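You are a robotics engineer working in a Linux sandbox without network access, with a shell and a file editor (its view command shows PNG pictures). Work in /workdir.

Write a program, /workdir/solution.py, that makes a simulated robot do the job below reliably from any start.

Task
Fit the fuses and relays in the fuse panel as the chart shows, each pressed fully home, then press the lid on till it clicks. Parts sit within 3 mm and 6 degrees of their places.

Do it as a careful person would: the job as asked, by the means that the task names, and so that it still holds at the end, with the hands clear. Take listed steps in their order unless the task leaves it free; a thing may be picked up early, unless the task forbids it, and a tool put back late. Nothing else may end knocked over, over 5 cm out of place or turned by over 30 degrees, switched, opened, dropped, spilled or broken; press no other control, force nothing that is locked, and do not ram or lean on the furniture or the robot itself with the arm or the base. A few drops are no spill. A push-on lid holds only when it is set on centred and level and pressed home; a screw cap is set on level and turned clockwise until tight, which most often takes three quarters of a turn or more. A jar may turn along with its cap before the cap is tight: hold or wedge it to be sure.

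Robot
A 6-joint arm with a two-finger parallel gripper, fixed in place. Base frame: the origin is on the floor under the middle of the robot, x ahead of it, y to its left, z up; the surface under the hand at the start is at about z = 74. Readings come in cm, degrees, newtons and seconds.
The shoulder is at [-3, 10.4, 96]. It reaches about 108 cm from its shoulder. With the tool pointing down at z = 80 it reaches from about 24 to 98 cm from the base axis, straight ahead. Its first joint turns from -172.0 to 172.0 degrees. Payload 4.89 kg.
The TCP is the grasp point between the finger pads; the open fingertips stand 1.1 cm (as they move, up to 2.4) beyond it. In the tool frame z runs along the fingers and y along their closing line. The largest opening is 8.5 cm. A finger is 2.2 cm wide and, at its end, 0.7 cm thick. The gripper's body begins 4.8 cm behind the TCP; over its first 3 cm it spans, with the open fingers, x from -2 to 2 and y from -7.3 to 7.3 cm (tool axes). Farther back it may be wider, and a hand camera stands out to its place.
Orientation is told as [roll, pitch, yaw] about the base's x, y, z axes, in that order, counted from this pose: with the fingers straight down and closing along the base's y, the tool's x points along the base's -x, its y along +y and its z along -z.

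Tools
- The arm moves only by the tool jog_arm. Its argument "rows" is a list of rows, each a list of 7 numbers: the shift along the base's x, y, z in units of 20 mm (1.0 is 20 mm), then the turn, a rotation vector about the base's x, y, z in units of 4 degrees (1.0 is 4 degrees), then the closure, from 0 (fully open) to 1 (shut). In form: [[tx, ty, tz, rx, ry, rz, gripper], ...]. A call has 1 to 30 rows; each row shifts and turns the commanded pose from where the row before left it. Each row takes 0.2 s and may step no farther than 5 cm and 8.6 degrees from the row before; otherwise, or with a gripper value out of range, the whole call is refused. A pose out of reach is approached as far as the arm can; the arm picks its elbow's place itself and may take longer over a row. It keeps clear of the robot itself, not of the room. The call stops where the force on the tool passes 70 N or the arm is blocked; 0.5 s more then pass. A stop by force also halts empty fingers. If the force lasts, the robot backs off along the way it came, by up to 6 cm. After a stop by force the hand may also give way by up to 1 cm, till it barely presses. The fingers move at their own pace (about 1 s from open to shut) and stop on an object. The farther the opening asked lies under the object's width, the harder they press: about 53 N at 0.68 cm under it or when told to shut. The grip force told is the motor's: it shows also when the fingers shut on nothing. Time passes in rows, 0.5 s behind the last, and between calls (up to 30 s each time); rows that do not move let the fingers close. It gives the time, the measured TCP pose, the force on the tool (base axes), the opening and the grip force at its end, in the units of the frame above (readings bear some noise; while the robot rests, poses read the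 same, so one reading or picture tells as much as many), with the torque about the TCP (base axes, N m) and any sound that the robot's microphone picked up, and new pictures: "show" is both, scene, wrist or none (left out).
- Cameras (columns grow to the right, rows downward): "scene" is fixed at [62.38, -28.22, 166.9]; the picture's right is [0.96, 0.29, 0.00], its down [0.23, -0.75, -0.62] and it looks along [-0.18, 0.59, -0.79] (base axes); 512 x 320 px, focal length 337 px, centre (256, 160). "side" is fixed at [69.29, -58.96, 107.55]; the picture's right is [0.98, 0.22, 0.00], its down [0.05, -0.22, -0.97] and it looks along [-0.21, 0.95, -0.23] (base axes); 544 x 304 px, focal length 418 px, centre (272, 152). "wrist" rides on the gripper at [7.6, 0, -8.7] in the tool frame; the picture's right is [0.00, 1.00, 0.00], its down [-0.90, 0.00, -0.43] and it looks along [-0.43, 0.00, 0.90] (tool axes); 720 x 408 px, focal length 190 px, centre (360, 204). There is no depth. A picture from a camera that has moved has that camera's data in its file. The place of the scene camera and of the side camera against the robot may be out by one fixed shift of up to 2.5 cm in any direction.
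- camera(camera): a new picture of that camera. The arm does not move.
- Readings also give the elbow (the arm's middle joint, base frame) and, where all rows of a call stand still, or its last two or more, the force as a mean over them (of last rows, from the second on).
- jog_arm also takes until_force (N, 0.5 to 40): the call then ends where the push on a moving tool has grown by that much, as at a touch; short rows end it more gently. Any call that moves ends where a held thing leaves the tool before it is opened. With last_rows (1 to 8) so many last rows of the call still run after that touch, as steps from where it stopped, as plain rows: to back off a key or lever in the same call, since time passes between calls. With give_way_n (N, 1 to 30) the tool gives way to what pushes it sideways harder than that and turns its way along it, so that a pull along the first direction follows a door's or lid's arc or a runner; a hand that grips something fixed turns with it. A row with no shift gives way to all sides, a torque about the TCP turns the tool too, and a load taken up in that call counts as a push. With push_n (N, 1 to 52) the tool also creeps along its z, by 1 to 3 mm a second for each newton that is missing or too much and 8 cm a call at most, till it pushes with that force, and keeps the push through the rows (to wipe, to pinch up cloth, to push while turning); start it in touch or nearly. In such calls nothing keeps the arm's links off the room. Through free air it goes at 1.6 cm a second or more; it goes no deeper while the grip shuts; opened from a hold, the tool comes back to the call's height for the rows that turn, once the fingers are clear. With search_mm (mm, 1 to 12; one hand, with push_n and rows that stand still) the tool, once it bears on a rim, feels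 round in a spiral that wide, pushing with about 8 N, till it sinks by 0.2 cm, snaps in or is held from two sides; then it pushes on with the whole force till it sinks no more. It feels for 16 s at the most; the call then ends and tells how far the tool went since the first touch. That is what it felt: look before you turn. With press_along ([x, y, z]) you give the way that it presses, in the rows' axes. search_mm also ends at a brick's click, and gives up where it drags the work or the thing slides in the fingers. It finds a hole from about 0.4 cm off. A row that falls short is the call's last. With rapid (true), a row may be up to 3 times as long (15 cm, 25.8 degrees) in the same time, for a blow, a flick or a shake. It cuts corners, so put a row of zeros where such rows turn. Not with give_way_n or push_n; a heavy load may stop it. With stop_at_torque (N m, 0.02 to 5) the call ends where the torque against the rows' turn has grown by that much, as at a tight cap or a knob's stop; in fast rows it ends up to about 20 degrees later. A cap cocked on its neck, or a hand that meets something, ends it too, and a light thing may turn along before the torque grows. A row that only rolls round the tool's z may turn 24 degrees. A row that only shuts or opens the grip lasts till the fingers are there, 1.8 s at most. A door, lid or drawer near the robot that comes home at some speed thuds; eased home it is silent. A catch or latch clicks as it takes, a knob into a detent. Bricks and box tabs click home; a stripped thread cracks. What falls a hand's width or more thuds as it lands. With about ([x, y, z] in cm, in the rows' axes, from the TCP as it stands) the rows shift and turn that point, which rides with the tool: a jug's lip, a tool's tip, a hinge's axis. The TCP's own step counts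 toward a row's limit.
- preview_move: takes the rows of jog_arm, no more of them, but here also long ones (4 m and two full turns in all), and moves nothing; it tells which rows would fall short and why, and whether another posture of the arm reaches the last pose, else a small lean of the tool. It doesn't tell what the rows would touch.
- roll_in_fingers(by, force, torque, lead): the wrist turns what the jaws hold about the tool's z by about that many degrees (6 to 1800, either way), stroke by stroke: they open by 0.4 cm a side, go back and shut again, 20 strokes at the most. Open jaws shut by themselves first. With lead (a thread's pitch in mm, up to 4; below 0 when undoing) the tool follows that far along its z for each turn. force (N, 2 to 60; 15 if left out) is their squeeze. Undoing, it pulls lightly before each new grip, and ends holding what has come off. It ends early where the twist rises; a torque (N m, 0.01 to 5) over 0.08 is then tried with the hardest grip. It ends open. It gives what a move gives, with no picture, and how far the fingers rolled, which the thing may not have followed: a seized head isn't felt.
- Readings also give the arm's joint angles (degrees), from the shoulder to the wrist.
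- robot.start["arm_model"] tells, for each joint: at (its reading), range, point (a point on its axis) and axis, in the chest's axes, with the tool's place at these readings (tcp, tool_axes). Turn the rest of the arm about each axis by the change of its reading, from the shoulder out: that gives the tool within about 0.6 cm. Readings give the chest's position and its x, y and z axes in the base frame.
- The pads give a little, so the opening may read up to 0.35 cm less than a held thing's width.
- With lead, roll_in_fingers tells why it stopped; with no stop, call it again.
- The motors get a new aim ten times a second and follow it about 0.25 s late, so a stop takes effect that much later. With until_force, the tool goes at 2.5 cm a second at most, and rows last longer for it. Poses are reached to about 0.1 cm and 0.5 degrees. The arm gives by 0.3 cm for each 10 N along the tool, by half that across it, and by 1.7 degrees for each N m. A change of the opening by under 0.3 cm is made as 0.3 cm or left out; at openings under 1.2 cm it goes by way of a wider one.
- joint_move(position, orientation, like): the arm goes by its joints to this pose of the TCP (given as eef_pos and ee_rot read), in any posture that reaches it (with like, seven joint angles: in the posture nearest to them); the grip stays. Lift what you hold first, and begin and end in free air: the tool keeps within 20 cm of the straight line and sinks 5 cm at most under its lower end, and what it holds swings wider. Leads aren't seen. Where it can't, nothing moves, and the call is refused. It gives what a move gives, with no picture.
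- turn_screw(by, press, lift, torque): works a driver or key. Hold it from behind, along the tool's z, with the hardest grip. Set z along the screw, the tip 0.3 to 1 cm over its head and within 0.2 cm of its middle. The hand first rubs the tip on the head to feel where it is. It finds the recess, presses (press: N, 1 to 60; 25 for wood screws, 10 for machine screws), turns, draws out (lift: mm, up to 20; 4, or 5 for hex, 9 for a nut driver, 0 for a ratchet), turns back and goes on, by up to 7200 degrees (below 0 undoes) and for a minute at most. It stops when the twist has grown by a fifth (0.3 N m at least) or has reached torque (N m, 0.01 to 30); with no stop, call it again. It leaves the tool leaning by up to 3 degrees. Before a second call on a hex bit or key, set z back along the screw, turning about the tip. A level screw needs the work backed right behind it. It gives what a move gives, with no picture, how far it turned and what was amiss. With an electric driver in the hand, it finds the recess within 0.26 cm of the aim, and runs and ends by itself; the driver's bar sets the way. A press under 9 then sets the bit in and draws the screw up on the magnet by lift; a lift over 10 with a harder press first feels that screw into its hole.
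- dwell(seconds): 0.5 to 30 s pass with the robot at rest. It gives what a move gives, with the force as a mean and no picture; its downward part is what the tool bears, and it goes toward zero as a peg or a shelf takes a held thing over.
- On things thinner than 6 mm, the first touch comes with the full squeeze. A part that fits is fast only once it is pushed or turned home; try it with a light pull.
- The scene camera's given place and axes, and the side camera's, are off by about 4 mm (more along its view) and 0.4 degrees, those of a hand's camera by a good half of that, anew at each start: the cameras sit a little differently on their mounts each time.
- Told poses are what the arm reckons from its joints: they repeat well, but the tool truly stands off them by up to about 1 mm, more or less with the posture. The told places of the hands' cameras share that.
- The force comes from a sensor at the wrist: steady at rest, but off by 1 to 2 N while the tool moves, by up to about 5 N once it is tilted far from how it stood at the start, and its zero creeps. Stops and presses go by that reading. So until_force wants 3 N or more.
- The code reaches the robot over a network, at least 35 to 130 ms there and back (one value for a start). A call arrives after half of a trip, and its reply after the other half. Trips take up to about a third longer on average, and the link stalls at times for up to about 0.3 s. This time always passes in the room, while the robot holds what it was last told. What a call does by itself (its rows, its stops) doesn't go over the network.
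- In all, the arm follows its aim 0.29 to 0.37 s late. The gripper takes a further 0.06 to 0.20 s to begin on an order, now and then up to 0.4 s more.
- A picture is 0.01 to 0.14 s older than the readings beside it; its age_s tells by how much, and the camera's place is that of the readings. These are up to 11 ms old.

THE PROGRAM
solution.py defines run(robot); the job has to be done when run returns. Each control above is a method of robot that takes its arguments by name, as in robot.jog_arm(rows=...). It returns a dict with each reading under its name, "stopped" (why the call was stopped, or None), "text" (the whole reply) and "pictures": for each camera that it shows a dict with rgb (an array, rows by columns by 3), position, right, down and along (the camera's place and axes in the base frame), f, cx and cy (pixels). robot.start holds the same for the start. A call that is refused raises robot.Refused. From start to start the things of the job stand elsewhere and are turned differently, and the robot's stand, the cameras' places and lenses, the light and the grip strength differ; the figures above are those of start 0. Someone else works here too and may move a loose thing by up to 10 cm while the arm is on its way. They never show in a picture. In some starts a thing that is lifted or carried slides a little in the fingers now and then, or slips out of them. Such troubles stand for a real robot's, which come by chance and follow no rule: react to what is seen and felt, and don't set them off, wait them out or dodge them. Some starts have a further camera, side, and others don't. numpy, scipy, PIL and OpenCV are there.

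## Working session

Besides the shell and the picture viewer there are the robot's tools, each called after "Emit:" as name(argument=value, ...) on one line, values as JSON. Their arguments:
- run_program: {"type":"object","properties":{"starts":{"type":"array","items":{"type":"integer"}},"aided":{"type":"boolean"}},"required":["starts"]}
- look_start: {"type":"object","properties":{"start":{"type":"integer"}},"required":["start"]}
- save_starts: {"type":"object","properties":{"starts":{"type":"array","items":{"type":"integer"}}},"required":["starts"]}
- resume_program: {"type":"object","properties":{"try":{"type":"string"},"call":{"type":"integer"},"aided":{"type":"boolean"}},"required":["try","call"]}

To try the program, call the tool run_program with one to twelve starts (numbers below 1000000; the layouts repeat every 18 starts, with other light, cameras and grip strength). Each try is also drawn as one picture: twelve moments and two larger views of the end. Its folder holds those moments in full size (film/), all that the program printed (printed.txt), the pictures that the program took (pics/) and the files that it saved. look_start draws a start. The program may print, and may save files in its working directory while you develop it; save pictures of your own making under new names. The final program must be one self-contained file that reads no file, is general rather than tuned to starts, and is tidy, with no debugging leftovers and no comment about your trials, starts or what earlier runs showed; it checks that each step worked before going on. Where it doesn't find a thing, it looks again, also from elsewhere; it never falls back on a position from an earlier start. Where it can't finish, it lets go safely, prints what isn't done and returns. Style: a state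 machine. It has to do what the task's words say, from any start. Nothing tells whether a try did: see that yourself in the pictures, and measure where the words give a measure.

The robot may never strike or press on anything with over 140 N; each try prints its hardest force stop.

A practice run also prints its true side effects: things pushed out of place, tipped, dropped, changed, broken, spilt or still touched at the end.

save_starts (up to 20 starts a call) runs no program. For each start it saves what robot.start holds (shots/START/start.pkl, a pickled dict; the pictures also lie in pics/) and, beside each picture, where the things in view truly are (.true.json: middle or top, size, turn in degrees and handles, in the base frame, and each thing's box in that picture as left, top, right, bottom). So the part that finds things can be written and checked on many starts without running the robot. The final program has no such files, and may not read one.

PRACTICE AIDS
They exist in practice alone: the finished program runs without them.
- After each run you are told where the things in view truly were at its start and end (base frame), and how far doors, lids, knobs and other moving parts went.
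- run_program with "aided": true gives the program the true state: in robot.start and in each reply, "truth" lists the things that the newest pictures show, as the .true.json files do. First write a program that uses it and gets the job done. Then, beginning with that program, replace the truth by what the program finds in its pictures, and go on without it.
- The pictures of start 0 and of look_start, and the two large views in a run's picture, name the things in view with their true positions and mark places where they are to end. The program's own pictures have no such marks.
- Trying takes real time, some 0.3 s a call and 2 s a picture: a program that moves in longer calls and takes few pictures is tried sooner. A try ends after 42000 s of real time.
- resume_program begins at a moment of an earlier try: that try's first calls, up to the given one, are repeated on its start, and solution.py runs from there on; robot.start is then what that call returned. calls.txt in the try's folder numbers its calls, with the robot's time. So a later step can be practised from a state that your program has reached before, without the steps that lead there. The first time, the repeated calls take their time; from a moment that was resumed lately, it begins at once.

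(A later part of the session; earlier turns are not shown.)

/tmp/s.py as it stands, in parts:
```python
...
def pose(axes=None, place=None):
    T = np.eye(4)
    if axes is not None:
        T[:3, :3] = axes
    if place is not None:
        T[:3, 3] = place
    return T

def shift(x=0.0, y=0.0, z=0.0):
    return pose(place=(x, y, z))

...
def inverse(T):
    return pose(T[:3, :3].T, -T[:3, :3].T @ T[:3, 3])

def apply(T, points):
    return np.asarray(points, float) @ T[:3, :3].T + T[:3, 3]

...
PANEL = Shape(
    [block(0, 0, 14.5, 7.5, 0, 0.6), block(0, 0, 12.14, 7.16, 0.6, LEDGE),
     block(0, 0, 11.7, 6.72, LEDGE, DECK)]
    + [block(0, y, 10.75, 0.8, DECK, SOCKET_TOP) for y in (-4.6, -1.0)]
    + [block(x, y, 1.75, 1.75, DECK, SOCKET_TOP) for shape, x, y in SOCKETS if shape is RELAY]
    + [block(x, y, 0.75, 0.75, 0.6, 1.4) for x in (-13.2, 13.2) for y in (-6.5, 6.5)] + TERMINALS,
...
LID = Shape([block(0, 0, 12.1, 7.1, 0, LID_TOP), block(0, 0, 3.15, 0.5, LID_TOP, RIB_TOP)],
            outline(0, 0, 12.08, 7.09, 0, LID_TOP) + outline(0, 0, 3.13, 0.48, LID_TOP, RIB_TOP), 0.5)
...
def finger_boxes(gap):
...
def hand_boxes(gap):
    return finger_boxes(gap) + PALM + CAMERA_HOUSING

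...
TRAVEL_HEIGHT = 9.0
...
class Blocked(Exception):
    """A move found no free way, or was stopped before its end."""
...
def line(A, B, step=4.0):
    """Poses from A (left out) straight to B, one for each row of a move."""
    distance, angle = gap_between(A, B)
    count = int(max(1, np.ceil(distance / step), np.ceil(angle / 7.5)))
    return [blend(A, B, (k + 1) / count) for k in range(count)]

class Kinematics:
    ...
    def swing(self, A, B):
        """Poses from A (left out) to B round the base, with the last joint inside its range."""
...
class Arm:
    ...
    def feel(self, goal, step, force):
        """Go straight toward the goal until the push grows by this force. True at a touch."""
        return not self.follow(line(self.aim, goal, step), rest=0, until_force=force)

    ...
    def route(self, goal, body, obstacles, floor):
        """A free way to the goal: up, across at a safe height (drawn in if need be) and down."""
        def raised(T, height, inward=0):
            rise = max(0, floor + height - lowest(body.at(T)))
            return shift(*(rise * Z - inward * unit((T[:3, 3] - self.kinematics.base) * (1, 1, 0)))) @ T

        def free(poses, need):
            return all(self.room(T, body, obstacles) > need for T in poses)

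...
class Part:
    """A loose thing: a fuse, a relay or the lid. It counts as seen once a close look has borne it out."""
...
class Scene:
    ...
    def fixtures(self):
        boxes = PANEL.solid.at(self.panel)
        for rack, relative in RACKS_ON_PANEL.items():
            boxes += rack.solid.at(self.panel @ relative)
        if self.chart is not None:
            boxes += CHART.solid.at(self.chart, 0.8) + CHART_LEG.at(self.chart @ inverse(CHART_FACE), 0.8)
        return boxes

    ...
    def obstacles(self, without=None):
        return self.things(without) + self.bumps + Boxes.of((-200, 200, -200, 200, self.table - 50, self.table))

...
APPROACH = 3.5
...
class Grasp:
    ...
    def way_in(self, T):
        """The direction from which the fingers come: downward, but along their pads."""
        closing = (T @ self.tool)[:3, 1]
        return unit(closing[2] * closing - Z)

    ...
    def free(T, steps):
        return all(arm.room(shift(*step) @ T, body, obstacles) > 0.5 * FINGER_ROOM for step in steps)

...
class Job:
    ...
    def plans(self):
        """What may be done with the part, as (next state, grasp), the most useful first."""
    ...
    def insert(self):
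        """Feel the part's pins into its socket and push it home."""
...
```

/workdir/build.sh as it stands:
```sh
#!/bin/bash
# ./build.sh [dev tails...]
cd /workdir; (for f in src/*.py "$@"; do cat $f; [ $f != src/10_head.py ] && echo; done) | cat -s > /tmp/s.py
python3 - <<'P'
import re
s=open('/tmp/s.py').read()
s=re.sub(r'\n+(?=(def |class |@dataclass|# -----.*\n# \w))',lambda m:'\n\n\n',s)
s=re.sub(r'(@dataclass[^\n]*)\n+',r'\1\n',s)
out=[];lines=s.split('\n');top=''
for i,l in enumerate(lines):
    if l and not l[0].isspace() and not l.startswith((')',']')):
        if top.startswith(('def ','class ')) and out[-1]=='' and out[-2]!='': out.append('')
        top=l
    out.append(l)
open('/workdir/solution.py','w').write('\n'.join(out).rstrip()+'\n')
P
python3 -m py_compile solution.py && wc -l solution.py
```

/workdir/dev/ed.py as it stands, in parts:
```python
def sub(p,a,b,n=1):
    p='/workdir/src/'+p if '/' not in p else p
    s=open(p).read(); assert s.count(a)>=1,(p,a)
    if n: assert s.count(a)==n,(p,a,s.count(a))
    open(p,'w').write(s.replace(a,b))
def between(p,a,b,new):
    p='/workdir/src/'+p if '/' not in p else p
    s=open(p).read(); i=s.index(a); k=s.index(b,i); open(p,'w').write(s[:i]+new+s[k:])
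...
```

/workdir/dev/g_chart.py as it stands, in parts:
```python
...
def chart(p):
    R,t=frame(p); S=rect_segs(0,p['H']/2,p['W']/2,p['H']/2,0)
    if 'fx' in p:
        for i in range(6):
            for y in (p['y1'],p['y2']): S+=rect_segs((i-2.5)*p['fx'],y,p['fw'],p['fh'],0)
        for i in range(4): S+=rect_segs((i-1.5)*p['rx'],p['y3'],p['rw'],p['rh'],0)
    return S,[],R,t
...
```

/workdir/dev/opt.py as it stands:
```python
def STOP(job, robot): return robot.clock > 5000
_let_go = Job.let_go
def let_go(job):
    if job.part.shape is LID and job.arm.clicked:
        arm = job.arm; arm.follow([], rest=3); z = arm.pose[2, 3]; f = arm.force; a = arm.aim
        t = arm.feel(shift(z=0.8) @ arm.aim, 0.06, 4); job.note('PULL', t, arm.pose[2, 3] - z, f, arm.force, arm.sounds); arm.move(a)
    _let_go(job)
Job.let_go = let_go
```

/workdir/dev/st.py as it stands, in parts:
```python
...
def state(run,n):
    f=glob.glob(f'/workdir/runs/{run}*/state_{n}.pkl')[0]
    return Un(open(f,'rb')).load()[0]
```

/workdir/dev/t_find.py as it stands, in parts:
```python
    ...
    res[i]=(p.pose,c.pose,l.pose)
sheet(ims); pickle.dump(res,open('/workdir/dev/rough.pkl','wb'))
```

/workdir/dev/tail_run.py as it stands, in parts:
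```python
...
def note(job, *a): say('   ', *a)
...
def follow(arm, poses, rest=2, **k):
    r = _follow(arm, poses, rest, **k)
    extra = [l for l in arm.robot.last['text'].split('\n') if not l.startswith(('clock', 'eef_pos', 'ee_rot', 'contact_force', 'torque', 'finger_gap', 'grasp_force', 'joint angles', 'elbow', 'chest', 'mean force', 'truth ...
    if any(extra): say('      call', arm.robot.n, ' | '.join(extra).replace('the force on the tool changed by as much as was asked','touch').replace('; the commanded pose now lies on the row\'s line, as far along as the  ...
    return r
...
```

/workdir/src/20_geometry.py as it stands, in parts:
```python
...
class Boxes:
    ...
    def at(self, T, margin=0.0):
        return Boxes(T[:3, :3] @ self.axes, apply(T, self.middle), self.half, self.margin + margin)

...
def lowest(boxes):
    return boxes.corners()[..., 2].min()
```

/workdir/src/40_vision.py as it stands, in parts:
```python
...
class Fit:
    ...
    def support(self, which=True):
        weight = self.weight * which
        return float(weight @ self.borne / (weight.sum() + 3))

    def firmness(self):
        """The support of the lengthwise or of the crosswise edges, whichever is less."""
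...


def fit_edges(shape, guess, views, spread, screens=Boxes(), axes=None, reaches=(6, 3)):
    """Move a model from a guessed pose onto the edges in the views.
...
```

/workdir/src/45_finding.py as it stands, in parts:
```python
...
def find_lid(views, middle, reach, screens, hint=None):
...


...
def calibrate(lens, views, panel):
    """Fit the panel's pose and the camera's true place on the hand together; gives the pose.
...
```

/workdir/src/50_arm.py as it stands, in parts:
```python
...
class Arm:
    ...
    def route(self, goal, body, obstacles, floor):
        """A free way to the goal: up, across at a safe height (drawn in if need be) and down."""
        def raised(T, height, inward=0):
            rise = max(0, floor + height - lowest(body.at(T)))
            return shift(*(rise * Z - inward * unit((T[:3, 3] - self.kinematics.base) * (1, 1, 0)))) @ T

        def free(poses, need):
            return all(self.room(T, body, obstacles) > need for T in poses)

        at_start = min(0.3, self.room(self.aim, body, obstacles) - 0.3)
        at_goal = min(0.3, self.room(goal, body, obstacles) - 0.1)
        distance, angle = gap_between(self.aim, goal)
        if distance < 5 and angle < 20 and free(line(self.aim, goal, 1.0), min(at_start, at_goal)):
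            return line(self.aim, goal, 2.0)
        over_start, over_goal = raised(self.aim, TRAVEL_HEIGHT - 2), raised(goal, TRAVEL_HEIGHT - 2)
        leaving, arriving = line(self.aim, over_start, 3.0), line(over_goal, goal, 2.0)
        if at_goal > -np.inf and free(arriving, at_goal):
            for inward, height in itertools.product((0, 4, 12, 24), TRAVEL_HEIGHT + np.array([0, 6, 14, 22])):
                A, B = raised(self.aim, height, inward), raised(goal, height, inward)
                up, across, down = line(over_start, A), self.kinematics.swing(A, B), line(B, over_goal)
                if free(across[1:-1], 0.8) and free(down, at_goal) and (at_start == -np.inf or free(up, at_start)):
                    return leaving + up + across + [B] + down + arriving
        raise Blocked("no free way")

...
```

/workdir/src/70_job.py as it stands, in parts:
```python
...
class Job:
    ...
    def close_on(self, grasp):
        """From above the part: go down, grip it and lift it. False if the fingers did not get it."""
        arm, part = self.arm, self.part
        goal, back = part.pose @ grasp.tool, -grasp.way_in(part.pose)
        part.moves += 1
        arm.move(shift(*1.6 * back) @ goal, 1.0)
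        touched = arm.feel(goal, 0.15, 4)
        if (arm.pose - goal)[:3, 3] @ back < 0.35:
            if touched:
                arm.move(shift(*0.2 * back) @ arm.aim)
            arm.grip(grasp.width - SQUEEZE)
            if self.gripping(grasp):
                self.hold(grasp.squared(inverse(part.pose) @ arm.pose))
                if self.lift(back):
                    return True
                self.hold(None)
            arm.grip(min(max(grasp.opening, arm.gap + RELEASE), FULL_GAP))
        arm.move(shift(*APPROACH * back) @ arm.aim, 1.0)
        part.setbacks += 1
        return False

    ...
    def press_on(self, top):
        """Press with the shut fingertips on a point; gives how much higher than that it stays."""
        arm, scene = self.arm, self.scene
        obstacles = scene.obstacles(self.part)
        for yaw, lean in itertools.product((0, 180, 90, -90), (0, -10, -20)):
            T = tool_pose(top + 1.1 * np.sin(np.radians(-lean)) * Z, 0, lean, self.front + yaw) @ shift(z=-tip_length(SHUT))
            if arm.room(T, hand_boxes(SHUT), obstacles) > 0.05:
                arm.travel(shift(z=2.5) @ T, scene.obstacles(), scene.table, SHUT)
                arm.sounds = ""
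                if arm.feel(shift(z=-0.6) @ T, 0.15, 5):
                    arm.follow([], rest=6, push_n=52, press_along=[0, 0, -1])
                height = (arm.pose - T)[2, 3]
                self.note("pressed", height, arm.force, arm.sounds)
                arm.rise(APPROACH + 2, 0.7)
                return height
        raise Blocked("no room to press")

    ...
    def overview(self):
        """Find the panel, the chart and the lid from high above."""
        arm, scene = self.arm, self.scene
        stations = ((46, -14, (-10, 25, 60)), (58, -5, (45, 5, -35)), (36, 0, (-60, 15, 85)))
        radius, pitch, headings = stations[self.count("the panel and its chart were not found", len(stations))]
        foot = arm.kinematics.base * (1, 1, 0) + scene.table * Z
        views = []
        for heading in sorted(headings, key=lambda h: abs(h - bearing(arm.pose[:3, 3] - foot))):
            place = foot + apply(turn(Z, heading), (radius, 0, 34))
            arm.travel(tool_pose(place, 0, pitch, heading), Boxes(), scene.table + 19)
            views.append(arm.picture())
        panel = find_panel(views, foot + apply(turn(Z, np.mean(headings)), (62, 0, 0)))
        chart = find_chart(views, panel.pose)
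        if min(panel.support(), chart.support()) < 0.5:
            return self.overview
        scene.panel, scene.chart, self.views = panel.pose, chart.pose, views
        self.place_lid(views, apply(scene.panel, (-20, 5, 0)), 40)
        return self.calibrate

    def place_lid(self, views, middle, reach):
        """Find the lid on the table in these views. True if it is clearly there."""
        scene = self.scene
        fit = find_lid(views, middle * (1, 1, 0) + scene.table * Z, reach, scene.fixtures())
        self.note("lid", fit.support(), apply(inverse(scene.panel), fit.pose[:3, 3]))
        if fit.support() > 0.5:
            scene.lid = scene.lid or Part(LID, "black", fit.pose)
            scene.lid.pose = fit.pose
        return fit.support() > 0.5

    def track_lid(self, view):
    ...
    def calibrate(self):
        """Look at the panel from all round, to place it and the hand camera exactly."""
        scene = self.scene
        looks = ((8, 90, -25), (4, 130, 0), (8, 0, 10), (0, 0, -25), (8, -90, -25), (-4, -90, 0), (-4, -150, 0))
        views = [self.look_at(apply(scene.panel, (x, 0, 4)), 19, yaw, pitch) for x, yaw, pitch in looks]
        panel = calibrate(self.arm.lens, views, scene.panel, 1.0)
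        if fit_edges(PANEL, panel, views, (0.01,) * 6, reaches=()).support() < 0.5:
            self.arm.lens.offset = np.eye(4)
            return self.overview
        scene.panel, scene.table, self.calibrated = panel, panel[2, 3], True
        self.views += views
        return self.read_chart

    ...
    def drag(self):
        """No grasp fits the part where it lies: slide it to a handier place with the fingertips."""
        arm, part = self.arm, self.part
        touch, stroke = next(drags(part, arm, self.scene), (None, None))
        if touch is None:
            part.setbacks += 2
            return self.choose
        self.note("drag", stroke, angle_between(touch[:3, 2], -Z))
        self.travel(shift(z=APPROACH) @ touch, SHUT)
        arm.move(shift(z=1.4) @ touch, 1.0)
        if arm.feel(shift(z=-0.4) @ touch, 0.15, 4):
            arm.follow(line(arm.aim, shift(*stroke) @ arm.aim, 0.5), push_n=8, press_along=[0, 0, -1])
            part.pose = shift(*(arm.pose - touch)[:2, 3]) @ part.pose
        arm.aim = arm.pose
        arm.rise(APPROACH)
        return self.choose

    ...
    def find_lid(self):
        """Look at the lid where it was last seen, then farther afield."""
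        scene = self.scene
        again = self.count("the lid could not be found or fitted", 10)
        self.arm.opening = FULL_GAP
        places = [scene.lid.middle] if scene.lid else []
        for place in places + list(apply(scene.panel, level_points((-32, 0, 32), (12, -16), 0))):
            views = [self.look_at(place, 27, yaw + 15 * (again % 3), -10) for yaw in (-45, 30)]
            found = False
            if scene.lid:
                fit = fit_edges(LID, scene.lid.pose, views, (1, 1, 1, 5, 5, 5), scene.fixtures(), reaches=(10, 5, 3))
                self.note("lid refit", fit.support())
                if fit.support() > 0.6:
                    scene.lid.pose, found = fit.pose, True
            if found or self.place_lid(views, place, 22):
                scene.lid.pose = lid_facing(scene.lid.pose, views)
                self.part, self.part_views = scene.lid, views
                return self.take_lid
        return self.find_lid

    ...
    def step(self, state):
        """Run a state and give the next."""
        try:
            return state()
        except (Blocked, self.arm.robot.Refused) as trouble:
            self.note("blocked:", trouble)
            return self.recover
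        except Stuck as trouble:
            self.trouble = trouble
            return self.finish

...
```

```bash
cd /workdir && cat dev/ed.py dev/tail_run.py dev/tail_log.py dev/sum.py dev/tr.sh dev/st.py; cat src/30_models.py
```

```text
def sub(p,a,b,n=1):
    p='/workdir/src/'+p if '/' not in p else p
    s=open(p).read(); assert s.count(a)>=1,(p,a)
    if n: assert s.count(a)==n,(p,a,s.count(a))
    open(p,'w').write(s.replace(a,b))
def between(p,a,b,new):
    p='/workdir/src/'+p if '/' not in p else p
    s=open(p).read(); i=s.index(a); k=s.index(b,i); open(p,'w').write(s[:i]+new+s[k:])
M,S,P,J,A,V,F,PA,L='30_models.py 55_scene.py 65_planning.py 70_job.py 50_arm.py 40_vision.py 45_finding.py 47_parts.py 60_looking.py'.split()

import os, io, sys, traceback
G = globals()
class Pk(pickle.Pickler):
    def persistent_id(s, o):
        if isinstance(o, (type, Shape)):
            for k, v in G.items():
                if v is o and (isinstance(o, Shape) or o.__module__ == Shape.__module__): return k
        if isinstance(o, Spy): return 'ROBOT'
class Un(pickle.Unpickler):
    def persistent_load(s, k): return G[k]
View.__getstate__ = lambda v: dict(vars(v), rgb=v.rgb.astype(np.uint8), maps={})
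View.__setstate__ = lambda v, d: vars(v).update(d, rgb=d['rgb'].astype(np.float32))
OUT = open('trace.txt', 'w')
def say(*a):
    print(*[round(float(x), 2) if isinstance(x, (float, np.floating)) else x for x in a], file=OUT, flush=True)
def snap(job, state, robot):
    with open(f'state_{robot.n}.pkl', 'wb') as f: Pk(f).dump((job, state))
def note(job, *a): say('   ', *a)
Job.note = note
def mark(job): say('   mark', job.arm.robot.n); snap(job, None, job.arm.robot)
Job.mark = mark
_follow = Arm.follow
def follow(arm, poses, rest=2, **k):
    r = _follow(arm, poses, rest, **k)
    extra = [l for l in arm.robot.last['text'].split('\n') if not l.startswith(('clock', 'eef_pos', 'ee_rot', 'contact_force', 'torque', 'finger_gap', 'grasp_force', 'joint angles', 'elbow', 'chest', 'mean force', 'truth', 'joints allow', 'stops so far'))]
    if any(extra): say('      call', arm.robot.n, ' | '.join(extra).replace('the force on the tool changed by as much as was asked','touch').replace('; the commanded pose now lies on the row\'s line, as far along as the tool got','')[:400], arm.force)
    return r
Arm.follow = follow
def run(robot):
    global ROBOT
    ROBOT = robot = Spy(robot); t0 = time.time(); job = None
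    try:
        if 'arm_model' in robot.start and robot.start['clock'] < 0.1: job = Job(robot); state = job.overview
        else:
            job, state = Un(open(RESUME, 'rb')).load(); robot.n = int(RESUME.split('_')[-1][:-4])
            if 'eef_pos' in robot.start: job.arm.read(robot.start)
            state = resumed(job, state)
        while state and not STOP(job, robot):
            TAG[0] = state.__name__
            if state.__name__ in SNAP: snap(job, state, robot)
            p = job.part
            say(f'{robot.n} pic {robot.pics} t {robot.clock} {state.__name__}', *([p.name, 'set', p.setbacks, 'mv', p.moves] if p and state.__name__ != 'choose' else []))
            state = STEP(job, state)
    except Exception:
        say(traceback.format_exc()); print(traceback.format_exc()[-700:])
    finally:
        pickle.dump(dict(log=LOG, start=START(robot), res=dict(offset=job.arm.lens.offset, panel=job.scene.panel, chart=job.scene.chart, lid=job.scene.lid and job.scene.lid.pose)), open('log.pkl', 'wb'))
        print('calls', robot.n, 'pics', robot.pics, 'wall', round(time.time() - t0), 'cpu', round(time.process_time()))
def START(robot): return robot.start if 'arm_model' in robot.start and 'wrist' in robot.start['pictures'] else pickle.load(open(os.path.dirname(RESUME) + '/log.pkl', 'rb'))['start']
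def STEP(job, state): return job.step(state)
def resumed(job, state): return state
def STOP(job, robot): return False
SNAP = ('choose', 'find_lid')
RESUME = ''

import pickle, time
np.set_printoptions(precision=2, suppress=True, linewidth=160)
LOG = []
class Spy:
    def __init__(s, robot): s.r = robot; s.start = robot.start; s.Refused = robot.Refused; s.n = 0; s.last = robot.start; s.gap = robot.start['finger_gap']; s.pics = 0; s.clock = 0
    def __getattr__(s, name):
        def call(**k):
            o = getattr(s.r, name)(**k); s.n += 1; s.last = o; s.clock = o.get('clock', s.clock); s.gap = o.get('finger_gap', s.gap)
            if 'wrist' in o['pictures']:
                s.pics += 1; LOG.append(dict(n=s.n, pic=s.pics, gap=s.gap, cam={k: v for k, v in o['pictures']['wrist'].items() if k != 'rgb'}, truth=o.get('truth'), tag=TAG[0]))
            return o
        return call
TAG = ['']
import sys,glob,re,collections,numpy as np
np.set_printoptions(precision=2,suppress=True)
vec=lambda s:[float(x) for x in re.search(r'\[([^\]]*)\]',s).group(1).split()]
S=collections.defaultdict(list)
for r in sorted(glob.glob(f'/workdir/runs/{sys.argv[1]}_start*'),key=lambda r:int(r.split('start')[1])):
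    L=open(r+'/trace.txt').read().split('\n'); c=collections.Counter(); kind=''; worst={}
    for l in L:
        m=re.match(r'(\d+) pic \d+ t \S+ (\w+)(?: (\w+) (\w+) set (\d+) mv (\d+))?',l)
        if m:
            c[m[2]]+=1; st=m[2]; kind=m[4] or kind
            if m[5] and (int(m[5])>2 or int(m[6])>3): worst[m[3]+' '+m[4]]=(int(m[5]),int(m[6]))
            continue
        w=l.split()
        if not w: continue
        if w[0] in('sought','pushed','touch') or w[0]=='rack': S[kind,' '.join(w[:2]) if w[1]=='touch' else w[0]].append(vec(l))
        if w[0]=='seated': S[w[2],'seated'].append([float(w[3]),float(w[4])])
        if w[0]=='hold': S[kind,'hold '+st].append(vec(l)+[float(w[-2])])
        if w[0]=='key' and kind=='relay': S[kind,'key'].append([float(w[1])])
        if w[0]=='blocked:': c['!'+' '.join(w[1:6])]+=1
        if w[0]=='pressed': c['pressed']+=1
    print(r.split('/')[-1],' '.join(f'{k}:{v}' for k,v in c.items() if k not in('choose','overview','calibrate','read_chart','finish','recover','take_lid','check_lid') or v>1 and k not in('choose','recover')),worst)
if len(sys.argv)>2:
  for k,v in sorted(S.items()):
    v=np.array(v); print(k,len(v),'med',np.median(v,0),'min',v.min(0),'max',v.max(0))
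#!/bin/bash
# tr.sh RUN START [grep pattern]: shortened trace
cut -c1-${W:-200} /workdir/runs/$1_start$2/trace.txt | sed -e 's/; the commanded pose is now the measured one//; s/the tool went since the first touch/went/; s/stopped in row [0-9]*: //g; s/stops so far: [0-9]*, the hardest at [0-9]* N *|* *//; s/it sank and bears again, or is held from two sides/SANK/; s/  */ /g; s/\[ /[/g'
from lib import *
import lib
class Spy: pass
class Un(pickle.Unpickler):
    def persistent_load(s,k): return None if k=='ROBOT' else getattr(lib,k)
lib.View.__setstate__=lambda v,d: vars(v).update(d,rgb=d['rgb'].astype(np.float32))
lib.Job.note=lambda j,*a: print('  ',*a)
def state(run,n):
    f=glob.glob(f'/workdir/runs/{run}*/state_{n}.pkl')[0]
    return Un(open(f,'rb')).load()[0]

# ---------------------------------------------------------------------------------------------
# Models of the things and of the hand
# ---------------------------------------------------------------------------------------------

def block(x, y, half_x, half_y, low, high):
    return x - half_x, x + half_x, y - half_y, y + half_y, low, high


def rim(x, y, half_x, half_y, z):
    """The four edges of a level rectangle."""
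    ring = [(x + i * half_x, y + j * half_y, z) for i, j in ((-1, -1), (1, -1), (1, 1), (-1, 1))]
    return list(zip(ring, ring[1:] + ring[:1]))


def outline(x, y, half_x, half_y, low, high):
    """The twelve edges of a block."""
    bottom, top = rim(x, y, half_x, half_y, low), rim(x, y, half_x, half_y, high)
    return bottom + top + [(a[0], b[0]) for a, b in zip(bottom, top)]


class Shape:
    """A thing's solid boxes, and points along the edges that show in a picture."""

    def __init__(self, solids, edges, spacing):
        self.solid = Boxes.of(*solids)
        self.middle = self.solid.middle[0]
        points, ways = [], []
        for a, b in np.array(edges, float):
            length = np.linalg.norm(b - a) - 0.24
            count = int(np.ceil(length / spacing)) if length > 0.04 else 0
            for k in range(count):
                points.append(a + unit(b - a) * (0.12 + length * (k + 0.5) / count))
                ways.append(unit(b - a))
        self.points, self.ways = np.array(points), np.array(ways)


class PartShape(Shape):
    """A fuse or relay: z runs from the pins to the head, and is 0 where they leave the body."""

    def __init__(self, size, pins, pin_length, folds, dots=()):
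        self.size, self.pin_length = np.array(size), pin_length
        self.alike = [turn(Z, 360 * k / folds) for k in range(folds)]
        bevel = 0.025
        edges = outline(0, 0, size[0] / 2 - bevel, size[1] / 2 - bevel, bevel, size[2] - bevel)
        for x, y, half_x, half_y in pins:
            across = np.array([half_x, 0, 0] if half_x > half_y else [0, half_y, 0])
            root, end = np.array([x, y, 0]), np.array([x, y, -pin_length])
            edges += [(root - across, end - across), (root + across, end + across),
                      (end - across, end + across)]
        for x, y, z in dots:
            edges += 3 * rim(x, y, 0.15, 0.15, z)
        solids = [block(0, 0, size[0] / 2, size[1] / 2, 0, size[2])]
        super().__init__(solids + [block(*pin, -pin_length, 0) for pin in pins], edges, 0.2)
        self.blocks = Boxes.of(*solids, *(block(x, y, max(half_x, 0.15), max(half_y, 0.15), -pin_length, 0)
                                          for x, y, half_x, half_y in pins))

    def mismatch(self, A, B):
        """The angle between two poses of the part, where turns that look alike count as the same."""
        return min(gap_between(A @ way, B)[1] for way in self.alike)


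TEST_DOTS = np.array([(-1.0, 0, 2.16), (1.0, 0, 2.16)])
FUSE = PartShape((2.92, 0.89, 2.16), [(-0.82, 0, 0.4, 0.04), (0.82, 0, 0.4, 0.04)], 1.27, 2, TEST_DOTS)
RELAY = PartShape((2.8, 2.8, 2.6), [(-0.84, 0, 0.04, 0.315), (0.84, 0, 0.04, 0.315),
                                    (0, -0.84, 0.04, 0.315), (0, 0.84, 0.315, 0.04)], 1.15, 4)
COLOURS = {FUSE: ("red", "orange", "yellow", "green", "blue"),
           RELAY: ("black", "brown", "purple", "white")}

# The panel's frame: x to the right and y to the back as seen from its front, z 0 on the table.
SOCKET_TOP, SOCKET_FLOOR, DECK, LID_SEAT, LEDGE = 4.73, 4.35, 2.9, 2.35, 2.05
SOCKETS = ([(FUSE, (i - 2.5) * 3.6, y) for y in (-4.6, -1.0) for i in range(6)]
           + [(RELAY, (i - 1.5) * 5.4, 3.6) for i in range(4)])
SOCKET_HALF = {FUSE: (1.75, 0.8), RELAY: (1.75, 1.75)}
TERMINALS = [block(x, 8.6, 0.7, 1.5, 0.5, 2.0) for x in (-4, 0)]
PANEL = Shape(
    [block(0, 0, 14.5, 7.5, 0, 0.6), block(0, 0, 12.14, 7.16, 0.6, LEDGE),
     block(0, 0, 11.7, 6.72, LEDGE, DECK)]
    + [block(0, y, 10.75, 0.8, DECK, SOCKET_TOP) for y in (-4.6, -1.0)]
    + [block(x, y, 1.75, 1.75, DECK, SOCKET_TOP) for shape, x, y in SOCKETS if shape is RELAY]
    + [block(x, y, 0.75, 0.75, 0.6, 1.4) for x in (-13.2, 13.2) for y in (-6.5, 6.5)] + TERMINALS,
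    [edge for shape, x, y in SOCKETS if shape is RELAY for edge in rim(x, y, 1.75, 1.75, SOCKET_TOP)]
    + rim(0, -4.6, 10.75, 0.8, SOCKET_TOP) + rim(0, -1.0, 10.75, 0.8, SOCKET_TOP)
    + rim(0, 0, 11.7, 6.72, DECK) + rim(0, 0, 12.14, 7.16, LEDGE), 0.35)

RACK_TOP = 1.7
RACK_SLOTS = [(i * 3.8, j * 3.4) for j in (-1.5, -0.5, 0.5, 1.5) for i in (-1, 0, 1)]
FUSE_RACK = Shape(
    [block(0, 0, 5.96, 6.45, 0, RACK_TOP), block(0, 0, 5.98, 8.5, 0, 0.3)]
    + [block(0, y, 0.75, 0.75, 0.3, 1.1) for y in (-7.5, 7.5)],
    [edge for x, y in RACK_SLOTS for edge in rim(x, y, 1.3, 0.125, RACK_TOP)]
    + rim(0, 0, 5.96, 6.45, RACK_TOP), 0.35)
RELAY_RACK = Shape(
    [block(0, 0, 9.78, 2.2, 0, 1.6), block(0, 0, 11.8, 2.22, 0, 0.3)]
    + [block(x, 0, 0.75, 0.75, 0.3, 1.1) for x in (-10.8, 10.8)],
    [edge for i in range(4) for edge in rim((i - 1.5) * 4.8, 0, 1.02, 1.24, 1.6)]
    + rim(0, 0, 9.78, 2.2, 1.6), 0.4)
RACKS_ON_PANEL = {FUSE_RACK: shift(25.0), RELAY_RACK: shift(-28.0, -4.5)}

LID_TOP, RIB_TOP, RIB_SIZE = 5.35, 7.0, (6.3, 1.2)
LID = Shape([block(0, 0, 12.1, 7.1, 0, LID_TOP), block(0, 0, 3.15, 0.5, LID_TOP, RIB_TOP)],
            outline(0, 0, 12.08, 7.09, 0, LID_TOP) + outline(0, 0, 3.13, 0.48, LID_TOP, RIB_TOP), 0.5)

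# The chart's frame: x to the right and y up its face from the middle of its lower edge.
CHART_FACE = shift(z=0.42) @ turn(X, 60)
CHART_CELLS = ([((i - 2.5) * 6.04, y, 2.63, 1.7) for y in (8.57, 14.12) for i in range(6)]
               + [((i - 1.5) * 8.98, 21.19, 3.53, 3.22) for i in range(4)])
CHART = Shape([block(0, 15, 21, 15, -0.5, 0)],
              rim(0, 15.03, 21.03, 15.03, 0) + [e for cell in CHART_CELLS for e in rim(*cell, 0)], 1.0)
CHART_LEG = Boxes.of(block(0, 10.5, 21, 9, 0, 2), block(0, 14, 21, 5.5, 0, 14))

NAMES = {FUSE: "fuse", RELAY: "relay", LID: "lid"}
FULL_GAP = 8.5


def tip_length(gap):
    """How far the fingertips stand beyond the TCP: the linkage swings them forward as they shut."""
    return np.sqrt(5.749 ** 2 - (gap / 2 - 0.57) ** 2) - 3.36


def finger_boxes(gap):
    tip, side = tip_length(gap), gap / 2
    elbow = 5.9 + 1.45 * np.sqrt(gap / FULL_GAP)
    parts = [((-1.1, 1.1, side, side + 0.75, tip - 3.75, tip), 0.0),
             ((-0.7, 0.7, side + 0.75, side + 1.45, tip - 3.9, tip - 0.6), 0.0),
             ((-1.45, 1.45, side + 0.1, side + 3.3, tip - 5.6, tip - 3.75), 0.2),
             ((-2.0, 2.0, side + 0.1, elbow, -9.6, tip - 5.6), 0.4)]
    boxes = Boxes.of(*(span for span, _ in parts), margin=[margin for _, margin in parts])
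    return boxes + boxes.at(turn(Z, 180))


PALM = Boxes.of((-2.0, 2.0, -4.2, 4.2, -10, -4.8), (-3.75, 3.75, -3.75, 3.75, -20, -9.8),
                (-5.7, -3.3, -1.7, 1.7, -12.4, -8.2), margin=0.5)
CAMERA_HOUSING = Boxes.of((-1.3, 1.3, -1.5, 1.5, -2.6, 0.1), (-5.0, -1.3, -0.6, 0.6, -2.4, -1.2),
                          margin=0.6).at(shift(7.6, 0, -8.7) @ turn(Y, -25.4))


def hand_boxes(gap):
    return finger_boxes(gap) + PALM + CAMERA_HOUSING
```

```bash
cd /workdir && cat > /tmp/e.py <<'E'
import sys; sys.path.insert(0,'/workdir/dev')
from ed import *
sub(J,'''        if min(panel.support(), chart.support()) < 0.5:
''','''        self.note("overview", panel.firmness(), chart.firmness())
        if min(panel.firmness(), chart.firmness()) < 0.45:
''')
sub(J,'''        fit = find_lid(views, middle * (1, 1, 0) + scene.table * Z, reach, scene.fixtures())
        self.note("lid", fit.support(), apply(inverse(scene.panel), fit.pose[:3, 3]))
        if fit.support() > 0.5:
            scene.lid = scene.lid or Part(LID, "black", fit.pose)
            scene.lid.pose = fit.pose
        return fit.support() > 0.5
''','''        fit = find_lid(views, middle * (1, 1, 0) + scene.table * Z, reach, scene.fixtures(), scene.lid and scene.lid.pose)
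        self.note("lid", fit.support(), fit.firmness(), apply(inverse(scene.panel), fit.pose[:3, 3]))
        if fit.firmness() > 0.45:
            scene.lid = scene.lid or Part(LID, "black", fit.pose)
            scene.lid.pose = fit.pose
        return fit.firmness() > 0.45
''')
sub(J,'''        panel = calibrate(self.arm.lens, views, scene.panel, 1.0)
        if fit_edges(PANEL, panel, views, (0.01,) * 6, reaches=()).support() < 0.5:
''','''        panel = calibrate(self.arm.lens, views, scene.panel)
        self.note("calibrated", panel[2, 3], [round(fit_edges(PANEL, panel, [view], (0.01,) * 6, reaches=()).firmness(), 2) for view in views])
        if min(fit_edges(PANEL, panel, [view], (0.01,) * 6, reaches=()).firmness() for view in views) < 0.4:
''')
sub(J,'''                self.note("lid refit", fit.support())
                if fit.support() > 0.6:
''','''                self.note("lid refit", fit.support(), fit.firmness())
                if fit.firmness() > 0.6:
''')
between(A,'''        over_start, over_goal = raised(self.aim''','''        raise Blocked("no free way")''','''        over_start = raised(self.aim, TRAVEL_HEIGHT - 2)
        leaving = line(self.aim, over_start, 3.0)
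        overs = (raised(goal, TRAVEL_HEIGHT - 2, inward) for inward in (0, 2, 4))
        over_goal = next((T for T in overs if free([T] + line(T, goal, 1.5), at_goal)), None)
        if over_goal is not None:
            for inward, height in itertools.product((0, 4, 12, 24), TRAVEL_HEIGHT + np.array([0, 6, 14, 22])):
                A, B = raised(self.aim, height, inward), raised(goal, height, inward)
                up, across, down = line(over_start, A), self.kinematics.swing(A, B), line(B, over_goal)
                if free(across[1:-1], 0.8) and free(down, at_goal) and (at_start == -np.inf or free(up, at_start)):
                    return leaving + up + across + [B] + down + line(over_goal, goal, 2.0)
''')
sub(J,'''                if arm.feel(shift(z=-0.6) @ T, 0.15, 5):
                    arm.follow([], rest=6, push_n=52, press_along=[0, 0, -1])
''','''                if arm.feel(shift(z=-0.6) @ T, 0.15, 5):
                    for force in (30, 42, 52):
                        if not arm.clicked:
                            arm.follow([], rest=5, push_n=force, press_along=[0, 0, -1])
''')
E
python3 /tmp/e.py; echo 'def STOP(job, robot): return robot.clock > 5000' > dev/opt.py; ./build.sh; dev/tr.sh 014 26 | grep -n -B8 -A6 "no free way" | head -80; ls runs/014_start26 | head -100 | tr '\n' ' '
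```

```text
2110 solution.py
153- call 269 touch [-2.4 -0.5 3.7]
154- pushed [0.1 0.04 -0.07] [-2.4 -0.5 3.7] heard: snap
155-271 pic 75 t 665.4 confirm green fuse set 0 mv 3
156- seated green fuse 0.82 0.0
157-273 pic 76 t 670.9 choose
158-273 pic 76 t 670.9 inspect red fuse set 0 mv 0
159- refit 1 0.97 0.97 [12.4 14.17 0.45] [-0.24 0.97 0. ]
160-275 pic 77 t 674.3 take red fuse set 0 mv 0
161: blocked: no free way
162-275 pic 77 t 674.3 recover red fuse set 0 mv 0
163-276 pic 77 t 676.8 choose
164-276 pic 77 t 676.8 inspect red fuse set 1 mv 0
165- refit 2 0.99 0.97 [12.4 14.18 0.45] [-0.23 0.97 0. ]
166-280 pic 79 t 684.1 take red fuse set 1 mv 0
167: blocked: no free way
168-280 pic 79 t 684.1 recover red fuse set 1 mv 0
169-281 pic 79 t 686.7 choose
170-281 pic 79 t 686.7 inspect red fuse set 2 mv 0
171- refit 2 0.94 0.93 [12.41 14.17 0.45] [-0.23 0.97 0. ]
172-285 pic 81 t 694.8 take red fuse set 2 mv 0
173: blocked: no free way
174-285 pic 81 t 694.8 recover red fuse set 2 mv 0
175-286 pic 81 t 697.5 choose
176-286 pic 81 t 697.5 inspect brown relay set 0 mv 0
177- refit 2 0.91 0.88 [-1.42 -14.57 1.39] [-0.98 -0.18 0. ]
178-290 pic 83 t 707.5 take brown relay set 0 mv 0
179- refit 3 0.88 0.87 [-1.42 -14.55 1.39] [-0.99 -0.17 0. ]
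--
512- call 713 touch [-2. -0.7 3.5]
513- pushed [0.07 0.06 -0.21] [-2. -0.7 3.5] heard: snap
514-715 pic 165 t 1791.0 confirm yellow fuse set 0 mv 2
515- seated yellow fuse 0.73 0.04
516-717 pic 166 t 1796.7 choose
517-717 pic 166 t 1796.7 inspect red fuse set 3 mv 0
518- refit 2 0.94 0.94 [12.4 14.17 0.45] [-0.24 0.97 0. ]
519-721 pic 168 t 1804.4 take red fuse set 3 mv 0
520: blocked: no free way
521-721 pic 168 t 1804.4 recover red fuse set 3 mv 0
522-722 pic 168 t 1807.1 choose
523-722 pic 168 t 1807.1 inspect red fuse set 4 mv 0
524- refit 2 0.97 0.95 [12.41 14.17 0.45] [-0.23 0.97 0. ]
525-726 pic 170 t 1815.2 take red fuse set 4 mv 0
526: blocked: no free way
527-726 pic 170 t 1815.2 recover red fuse set 4 mv 0
528-727 pic 170 t 1817.9 choose
529-727 pic 170 t 1817.9 inspect red fuse set 5 mv 0
530- refit 2 0.95 0.92 [12.41 14.17 0.45] [-0.23 0.97 0. ]
531-731 pic 172 t 1825.9 take red fuse set 5 mv 0
532: blocked: no free way
533-731 pic 172 t 1825.9 recover red fuse set 5 mv 0
534-732 pic 172 t 1828.6 choose
535-732 pic 172 t 1828.6 inspect green fuse set 3 mv 0
536- refit 2 0.96 0.96 [37.09 11.73 0.44] [-0.74 0.68 0. ]
537-736 pic 174 t 1838.6 take green fuse set 3 mv 0
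538-736 pic 174 t 1838.6 drag green fuse set 4 mv 0
--
578- call 800 heard: snap | touch [-2.5 -1.7 5.1]
579- pushed [0.18 0.01 -0.15] [-2.5 -1.7 5.1] heard: snap
580-802 pic 186 t 2010.5 confirm green fuse set 4 mv 3
581- seated green fuse 0.76 -0.0
582-804 pic 187 t 2016.0 choose
583-804 pic 187 t 2016.0 inspect red fuse set 6 mv 0
584- refit 2 0.94 0.94 [12.4 14.15 0.45] [-0.24 0.97 0. ]
585-808 pic 189 t 2023.8 take red fuse set 6 mv 0
586: blocked: no free way
587-808 pic 189 t 2023.8 recover red fuse set 6 mv 0
588-809 pic 189 t 2026.7 choose
589-809 pic 189 t 2026.7 inspect red fuse set 7 mv 0
590- refit 2 1.0 0.98 [12.41 14.17 0.45] [-0.23 0.97 0. ]
591-813 pic 191 t 2034.2 take red fuse set 7 mv 0
592: blocked: no free way
593-813 pic 191 t 2034.2 recover red fuse set 7 mv 0
594-814 pic 191 t 2037.1 choose
595-814 pic 191 t 2037.1 inspect red fuse set 8 mv 0
596- refit 2 0.94 0.94 [12.42 14.17 0.45] [-0.22 0.97 0. ]
597-818 pic 193 t 2044.5 take red fuse set 8 mv 0
598: blocked: no free way
599-818 pic 193 t 2044.5 recover red fuse set 8 mv 0
600-819 pic 193 t 2047.5 choose
601-819 pic 193 t 2047.5 inspect red fuse set 9 mv 0
calls.txt film film.png log.pkl pics printed.txt solution.py state_114.pkl state_131.pkl state_145.pkl state_151.pkl state_161.pkl state_179.pkl state_197.pkl state_213.pkl state_219.pkl state_235.pkl state_253.pkl state_267.pkl state_273.pkl state_276.pkl state_281.pkl state_286.pkl state_304.pkl state_319.pkl state_326.pkl state_341.pkl state_359.pkl state_373.pkl state_379.pkl state_396.pkl state_410.pkl state_416.pkl state_434.pkl state_448.pkl state_454.pkl state_472.pkl state_488.pkl state_495.pkl state_510.pkl state_528.pkl state_542.pkl state_548.pkl state_564.pkl state_578.pkl state_584.pkl state_59.pkl state_602.pkl state_616.pkl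 state_622.pkl state_639.pkl state_653.pkl state_659.pkl state_661.pkl state_671.pkl state_681.pkl state_697.pkl state_711.pkl state_717.pkl state_722.pkl state_727.pkl state_732.pkl state_742.pkl state_76.pkl state_761.pkl state_782.pkl state_798.pkl state_804.pkl state_809.pkl state_814.pkl state_819.pkl state_824.pkl state_829.pkl state_834.pkl state_92.pkl state_99.pkl trace.txt 
```

```bash
cd /workdir && dev/tr.sh 014 10 | grep -n -B12 -A6 "pressed" | head -70; head -30 dev/lib.py
```

```text
107- hold [-0.02 0.01 0.07] [0.01 0.06 0.03] 0.69 2.81
108- line up [0.03 0. -0. ] 0.83
109- touch [-0.02 -0.01 0.99]
110- mark 180
111- call 181 went: [-0.11, -0.27, -0.46] | SANK [0.07 0.53 
112- sought [0.01 -0.04 0.48] [0.07 0.53 9.44] 
113- call 182 touch [-2.7 -1.7 4.2]
114- pushed [-0. -0.05 0.38] [-2.7 -1.7 4.2] 
115-184 pic 48 t 461.6 confirm purple relay set 0 mv 2
116- seated purple relay 0.73 0.3
117- call 188 touch [0.3 -0.7 0.6]
118- call 189 heard: snap | the force on the tool passed its limit at 70 N (the readings are from after the stop); the commanded pose is now t
119: pressed 0.08 [-2.81 -0.59 21.47] heard: snap
120- call 190 [-0.32 -0.36 -0.07]
121-190 pic 49 t 473.3 choose
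122-190 pic 49 t 473.3 inspect blue fuse set 0 mv 0
123- call 191 [-0.1 -0.4 0.62]
124- refit 1 0.89 0.92 [19.58 9.3 0.65] [-0.41 -0.9 0.15]
125-192 pic 50 t 477.6 take blue fuse set 0 mv 0
import glob,pickle,json,time,sys,os
__name__='lib'
for _f in sorted(glob.glob('/workdir/src/*.py')): exec(compile(open(_f).read(),_f,'exec'))
np.set_printoptions(precision=2,suppress=True,linewidth=160)
def overlay(view,items,S=2,crop=None,pad=20):
    im=np.ascontiguousarray(view.rgb[...,::-1]).astype(np.uint8)
    pts=[]
    for shape,T,col in items:
        P=apply(T,shape.points); s=view.shows(P,shape.solid.at(T)); pts.append((view.project(P[s]),col))
    o=np.zeros(2,int)
    if crop is not None:
        if crop is True:
            A=np.vstack([p for p,_ in pts])
            if not len(A): return np.zeros((10,10,3),np.uint8)
            lo,hi=A.min(0)-pad,A.max(0)+pad
        else: c=view.project(crop); lo,hi=c-pad,c+pad
        o=np.clip(lo,0,view.size-2).astype(int); e=np.maximum(np.clip(hi,0,view.size).astype(int),o+2); im=im[o[1]:e[1],o[0]:e[0]]
    im=cv2.resize(im,None,fx=S,fy=S,interpolation=cv2.INTER_CUBIC)
    for p,col in pts:
        for q in (p-o)*S: cv2.circle(im,(int(q[0]),int(q[1])),1 if S>=3 else 0,col,-1)
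    return im
def label(im,t):
    im=np.ascontiguousarray(im); cv2.putText(im,t,(2,12),0,0.42,(0,0,0),3); cv2.putText(im,t,(2,12),0,0.42,(255,255,255),1); return im
def sheet(ims,name='/workdir/v/a.png',W=1500):
    rows=[];row=[];w=0
    for im in ims:
        im=im[:,:W]
        if w+im.shape[1]>W and row: rows.append(row);row=[];w=0
        row.append(im);w+=im.shape[1]+2
    rows.append(row)
```

```bash
cd /workdir/dev && cat > /tmp/t.py <<'E'
import sys; sys.path.insert(0,'/workdir/dev')
from st import *
job=state('014_start26',276)
arm,scene=job.arm,job.scene
job.part=[p for p in scene.parts if p.colour=='red' and p.socket is None and np.linalg.norm(apply(inverse(scene.panel),p.middle)[:2]-(12.4,14.17))<1][0]
part=job.part
purpose,grasp=next(job.plans())
hover = shift(*-APPROACH * grasp.way_in(part.pose)) @ part.pose @ grasp.tool
print(purpose.__name__, hover[:3,3], hover[:3,2])
way=arm.route(hover, hand_boxes(8.5)+finger_boxes(grasp.opening), scene.obstacles(), scene.table)
print(len(way)); print(np.array([T[:3,3] for T in way]))
E
OMP_NUM_THREADS=1 python3 /tmp/t.py
```

```text
lay [89.5  37.32 79.92] [-0.  0. -1.]
14
[[90.82 37.37 86.74]
 [90.82 37.37 86.74]
 [90.66 37.37 86.55]
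 [90.49 37.36 86.35]
 [90.32 37.35 86.16]
 [90.16 37.35 85.97]
 [89.99 37.34 85.78]
 [89.83 37.34 85.58]
 [89.66 37.33 85.39]
 [89.5  37.32 85.2 ]
 [89.5  37.32 85.2 ]
 [87.67 36.51 83.2 ]
 [88.58 36.91 81.56]
 [89.5  37.32 79.92]]
```

```bash
cd /workdir && cat > /tmp/e.py <<'E'
import sys; sys.path.insert(0,'/workdir/dev')
from ed import *
sub(J,'''        arm, part = self.arm, self.part
        for looks in range(4):
''','''        arm, part = self.arm, self.part
        if part.setbacks % 6 == 5 and lowest(part.shape.solid.at(part.pose)) < self.scene.table + 0.3:
            part.setbacks += 1
            return self.drag
        for looks in range(4):
''')
sub(J,'''        """No grasp fits the part where it lies: slide it to a handier place with the fingertips."""''','''        """The part cannot be taken where it lies: slide it to a handier place with the fingertips."""''')
sub(J,'''        except (Blocked, self.arm.robot.Refused) as trouble:
            self.note("blocked:", trouble)
''','''        except (Blocked, self.arm.robot.Refused, ValueError) as trouble:
            self.note("blocked:", trouble, __import__("traceback").format_exc() if isinstance(trouble, ValueError) else "")
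''')
E
python3 /tmp/e.py; cat src/20_geometry.py; ./build.sh dev/tail_log.py dev/tail_run.py dev/opt.py
```

```text
# ---------------------------------------------------------------------------------------------
# Geometry
# ---------------------------------------------------------------------------------------------

X, Y, Z = np.eye(3)


def unit(v):
    v = np.asarray(v, float)
    return v / np.maximum(np.linalg.norm(v, axis=-1, keepdims=True), 1e-12)


def cross(a, b):
    return np.array([a[1] * b[2] - a[2] * b[1], a[2] * b[0] - a[0] * b[2], a[0] * b[1] - a[1] * b[0]])


def pose(axes=None, place=None):
    T = np.eye(4)
    if axes is not None:
        T[:3, :3] = axes
    if place is not None:
        T[:3, 3] = place
    return T


def shift(x=0.0, y=0.0, z=0.0):
    return pose(place=(x, y, z))


def turn(axis, degrees):
    return pose(cv2.Rodrigues(unit(axis) * np.radians(degrees))[0])


def screw(step):
    """The pose for a small step: three shifts, then a rotation vector."""
    return pose(cv2.Rodrigues(np.radians(np.asarray(step[3:], float)))[0], step[:3])


def inverse(T):
    return pose(T[:3, :3].T, -T[:3, :3].T @ T[:3, 3])


def apply(T, points):
    return np.asarray(points, float) @ T[:3, :3].T + T[:3, 3]


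def rotation_between(A, B):
    """The rotation vector, in base axes, that turns pose A's axes into B's."""
    return Rotation.from_matrix(B[:3, :3] @ A[:3, :3].T).as_rotvec(degrees=True)


def gap_between(A, B):
    """How far two poses are apart: (distance, angle)."""
    return np.linalg.norm(A[:3, 3] - B[:3, 3]), np.linalg.norm(rotation_between(A, B))


def blend(A, B, share):
    spin = screw(np.r_[0, 0, 0, share * rotation_between(A, B)])
    return pose(spin[:3, :3] @ A[:3, :3], A[:3, 3] + share * (B[:3, 3] - A[:3, 3]))


def bearing(v):
    return np.degrees(np.arctan2(v[1], v[0]))


def angle_between(a, b):
    return np.degrees(np.arccos(np.clip(unit(a) @ unit(b), -1, 1)))


def align(a, b, about):
    """The least turn about a point that brings direction a onto b."""
    return shift(*about) @ turn(cross(a, b), angle_between(a, b)) @ shift(*-about)


def wrap(degrees):
    return (degrees + 180) % 360 - 180


SIGNS = np.array(list(itertools.product((-1, 1), repeat=3)), float)


class Boxes:
    """A set of oriented boxes, each with a margin that others have to keep from it."""

    def __init__(self, axes=(), middle=(), half=(), margin=0.0):
        self.axes = np.reshape(np.asarray(axes, float), (-1, 3, 3))
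        self.middle = np.reshape(np.asarray(middle, float), (-1, 3))
        self.half = np.reshape(np.asarray(half, float), (-1, 3))
        self.margin = np.zeros(len(self.half)) + margin

    @staticmethod
    def of(*spans, margin=0.0):
        """Upright boxes from spans (x0, x1, y0, y1, z0, z1)."""
        spans = np.reshape(np.asarray(spans, float), (-1, 3, 2))
        return Boxes([np.eye(3)] * len(spans), spans.mean(2), np.ptp(spans, axis=2) / 2, margin)

    def __len__(self):
        return len(self.half)

    def __getitem__(self, which):
        return Boxes(self.axes[which], self.middle[which], self.half[which], self.margin[which])

    def __add__(self, other):
        return Boxes(*(np.concatenate([getattr(self, name), getattr(other, name)])
                       for name in ("axes", "middle", "half", "margin")))

    def at(self, T, margin=0.0):
        return Boxes(T[:3, :3] @ self.axes, apply(T, self.middle), self.half, self.margin + margin)

    def above(self, z):
        """The boxes that reach over this height, the upright ones cut off there."""
        cut = np.where(self.axes[:, 2, 2] > 0.999, np.maximum(z - self.middle[:, 2] + self.half[:, 2], 0), 0)
        step = np.outer(cut / 2, Z)
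        return Boxes(self.axes, self.middle + step, self.half - step, self.margin)[self.half[:, 2] > cut / 2]

    def corners(self):
        return self.middle[:, None] + np.einsum("kij,knj->kni", self.axes, SIGNS * self.half[:, None])

    def distance(self, points):
        """The distance from each point to the nearest box."""
        local = np.einsum("nkj,kji->nki", np.reshape(points, (-1, 3))[:, None] - self.middle, self.axes)
        outside = np.linalg.norm(np.maximum(abs(local) - self.half, 0), axis=2)
        return outside.min(1, initial=np.inf)

    def hide(self, eye, points, reach=1.0):
        """Which of the sight lines from the eye to the points (or reach times as far) hit a box."""
        if not len(self) or not len(points):
            return np.zeros(len(points), bool)
        start = np.einsum("kj,kji->ki", eye - self.middle, self.axes)[:, None]
        ray = (points - eye) @ self.axes
        ray = np.where(abs(ray) < 1e-9, 1e-9, ray)
        half = np.maximum(self.half - 0.04, 0.005)[:, None]
        near, far = (-half - start) / ray, (half - start) / ray
        enter, leave = np.minimum(near, far).max(2), np.maximum(near, far).min(2)
        return ((enter < leave) & (enter < reach) & (leave > 0)).any(0)

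    def clearance(self, other, limit=2.0):
        """The least room between these boxes and the others, less their margins (at most limit)."""
        if not len(self) or not len(other):
            return limit
        offset = other.middle[None] - self.middle[:, None]
        margin = self.margin[:, None] + other.margin[None]
        local = np.einsum("abj,bji->abi", offset, other.axes)
        rough = np.linalg.norm(np.maximum(abs(local) - other.half, 0), axis=2)
        a, b = np.nonzero(rough - np.linalg.norm(self.half, axis=1)[:, None] - margin < limit)
        if not len(a):
            return limit
        mine, theirs = self.axes[a].transpose(0, 2, 1), other.axes[b].transpose(0, 2, 1)
        crossed = np.cross(mine[:, :, None], theirs[:, None]).reshape(-1, 9, 3)
        lines = unit(np.concatenate([mine, theirs, crossed, offset[a, b, None]], 1))
        room = (abs(lines @ offset[a, b, :, None])
                - abs(lines @ self.axes[a]) @ self.half[a, :, None]
                - abs(lines @ other.axes[b]) @ other.half[b, :, None])[..., 0]
        room[np.linalg.norm(lines, axis=2) < 0.5] = -np.inf
        return min(limit, (room.max(1) - margin[a, b]).min())



def lowest(boxes):
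    return boxes.corners()[..., 2].min()
2212 solution.py
```

```bash
cd /workdir && grep -n "setbacks % 6\|ValueError\|def STOP" solution.py && python3 -m py_compile solution.py && ls runs | tail -3
```

```text
1781:        if part.setbacks % 6 == 5 and lowest(part.shape.solid.at(part.pose)) < self.scene.table + 0.3:
2095:        except (Blocked, self.arm.robot.Refused, ValueError) as trouble:
2096:            self.note("blocked:", trouble, __import__("traceback").format_exc() if isinstance(trouble, ValueError) else "")
2207:def STOP(job, robot): return False
2212:def STOP(job, robot): return robot.clock > 5000
014_start6
014_start7
014_start9
```

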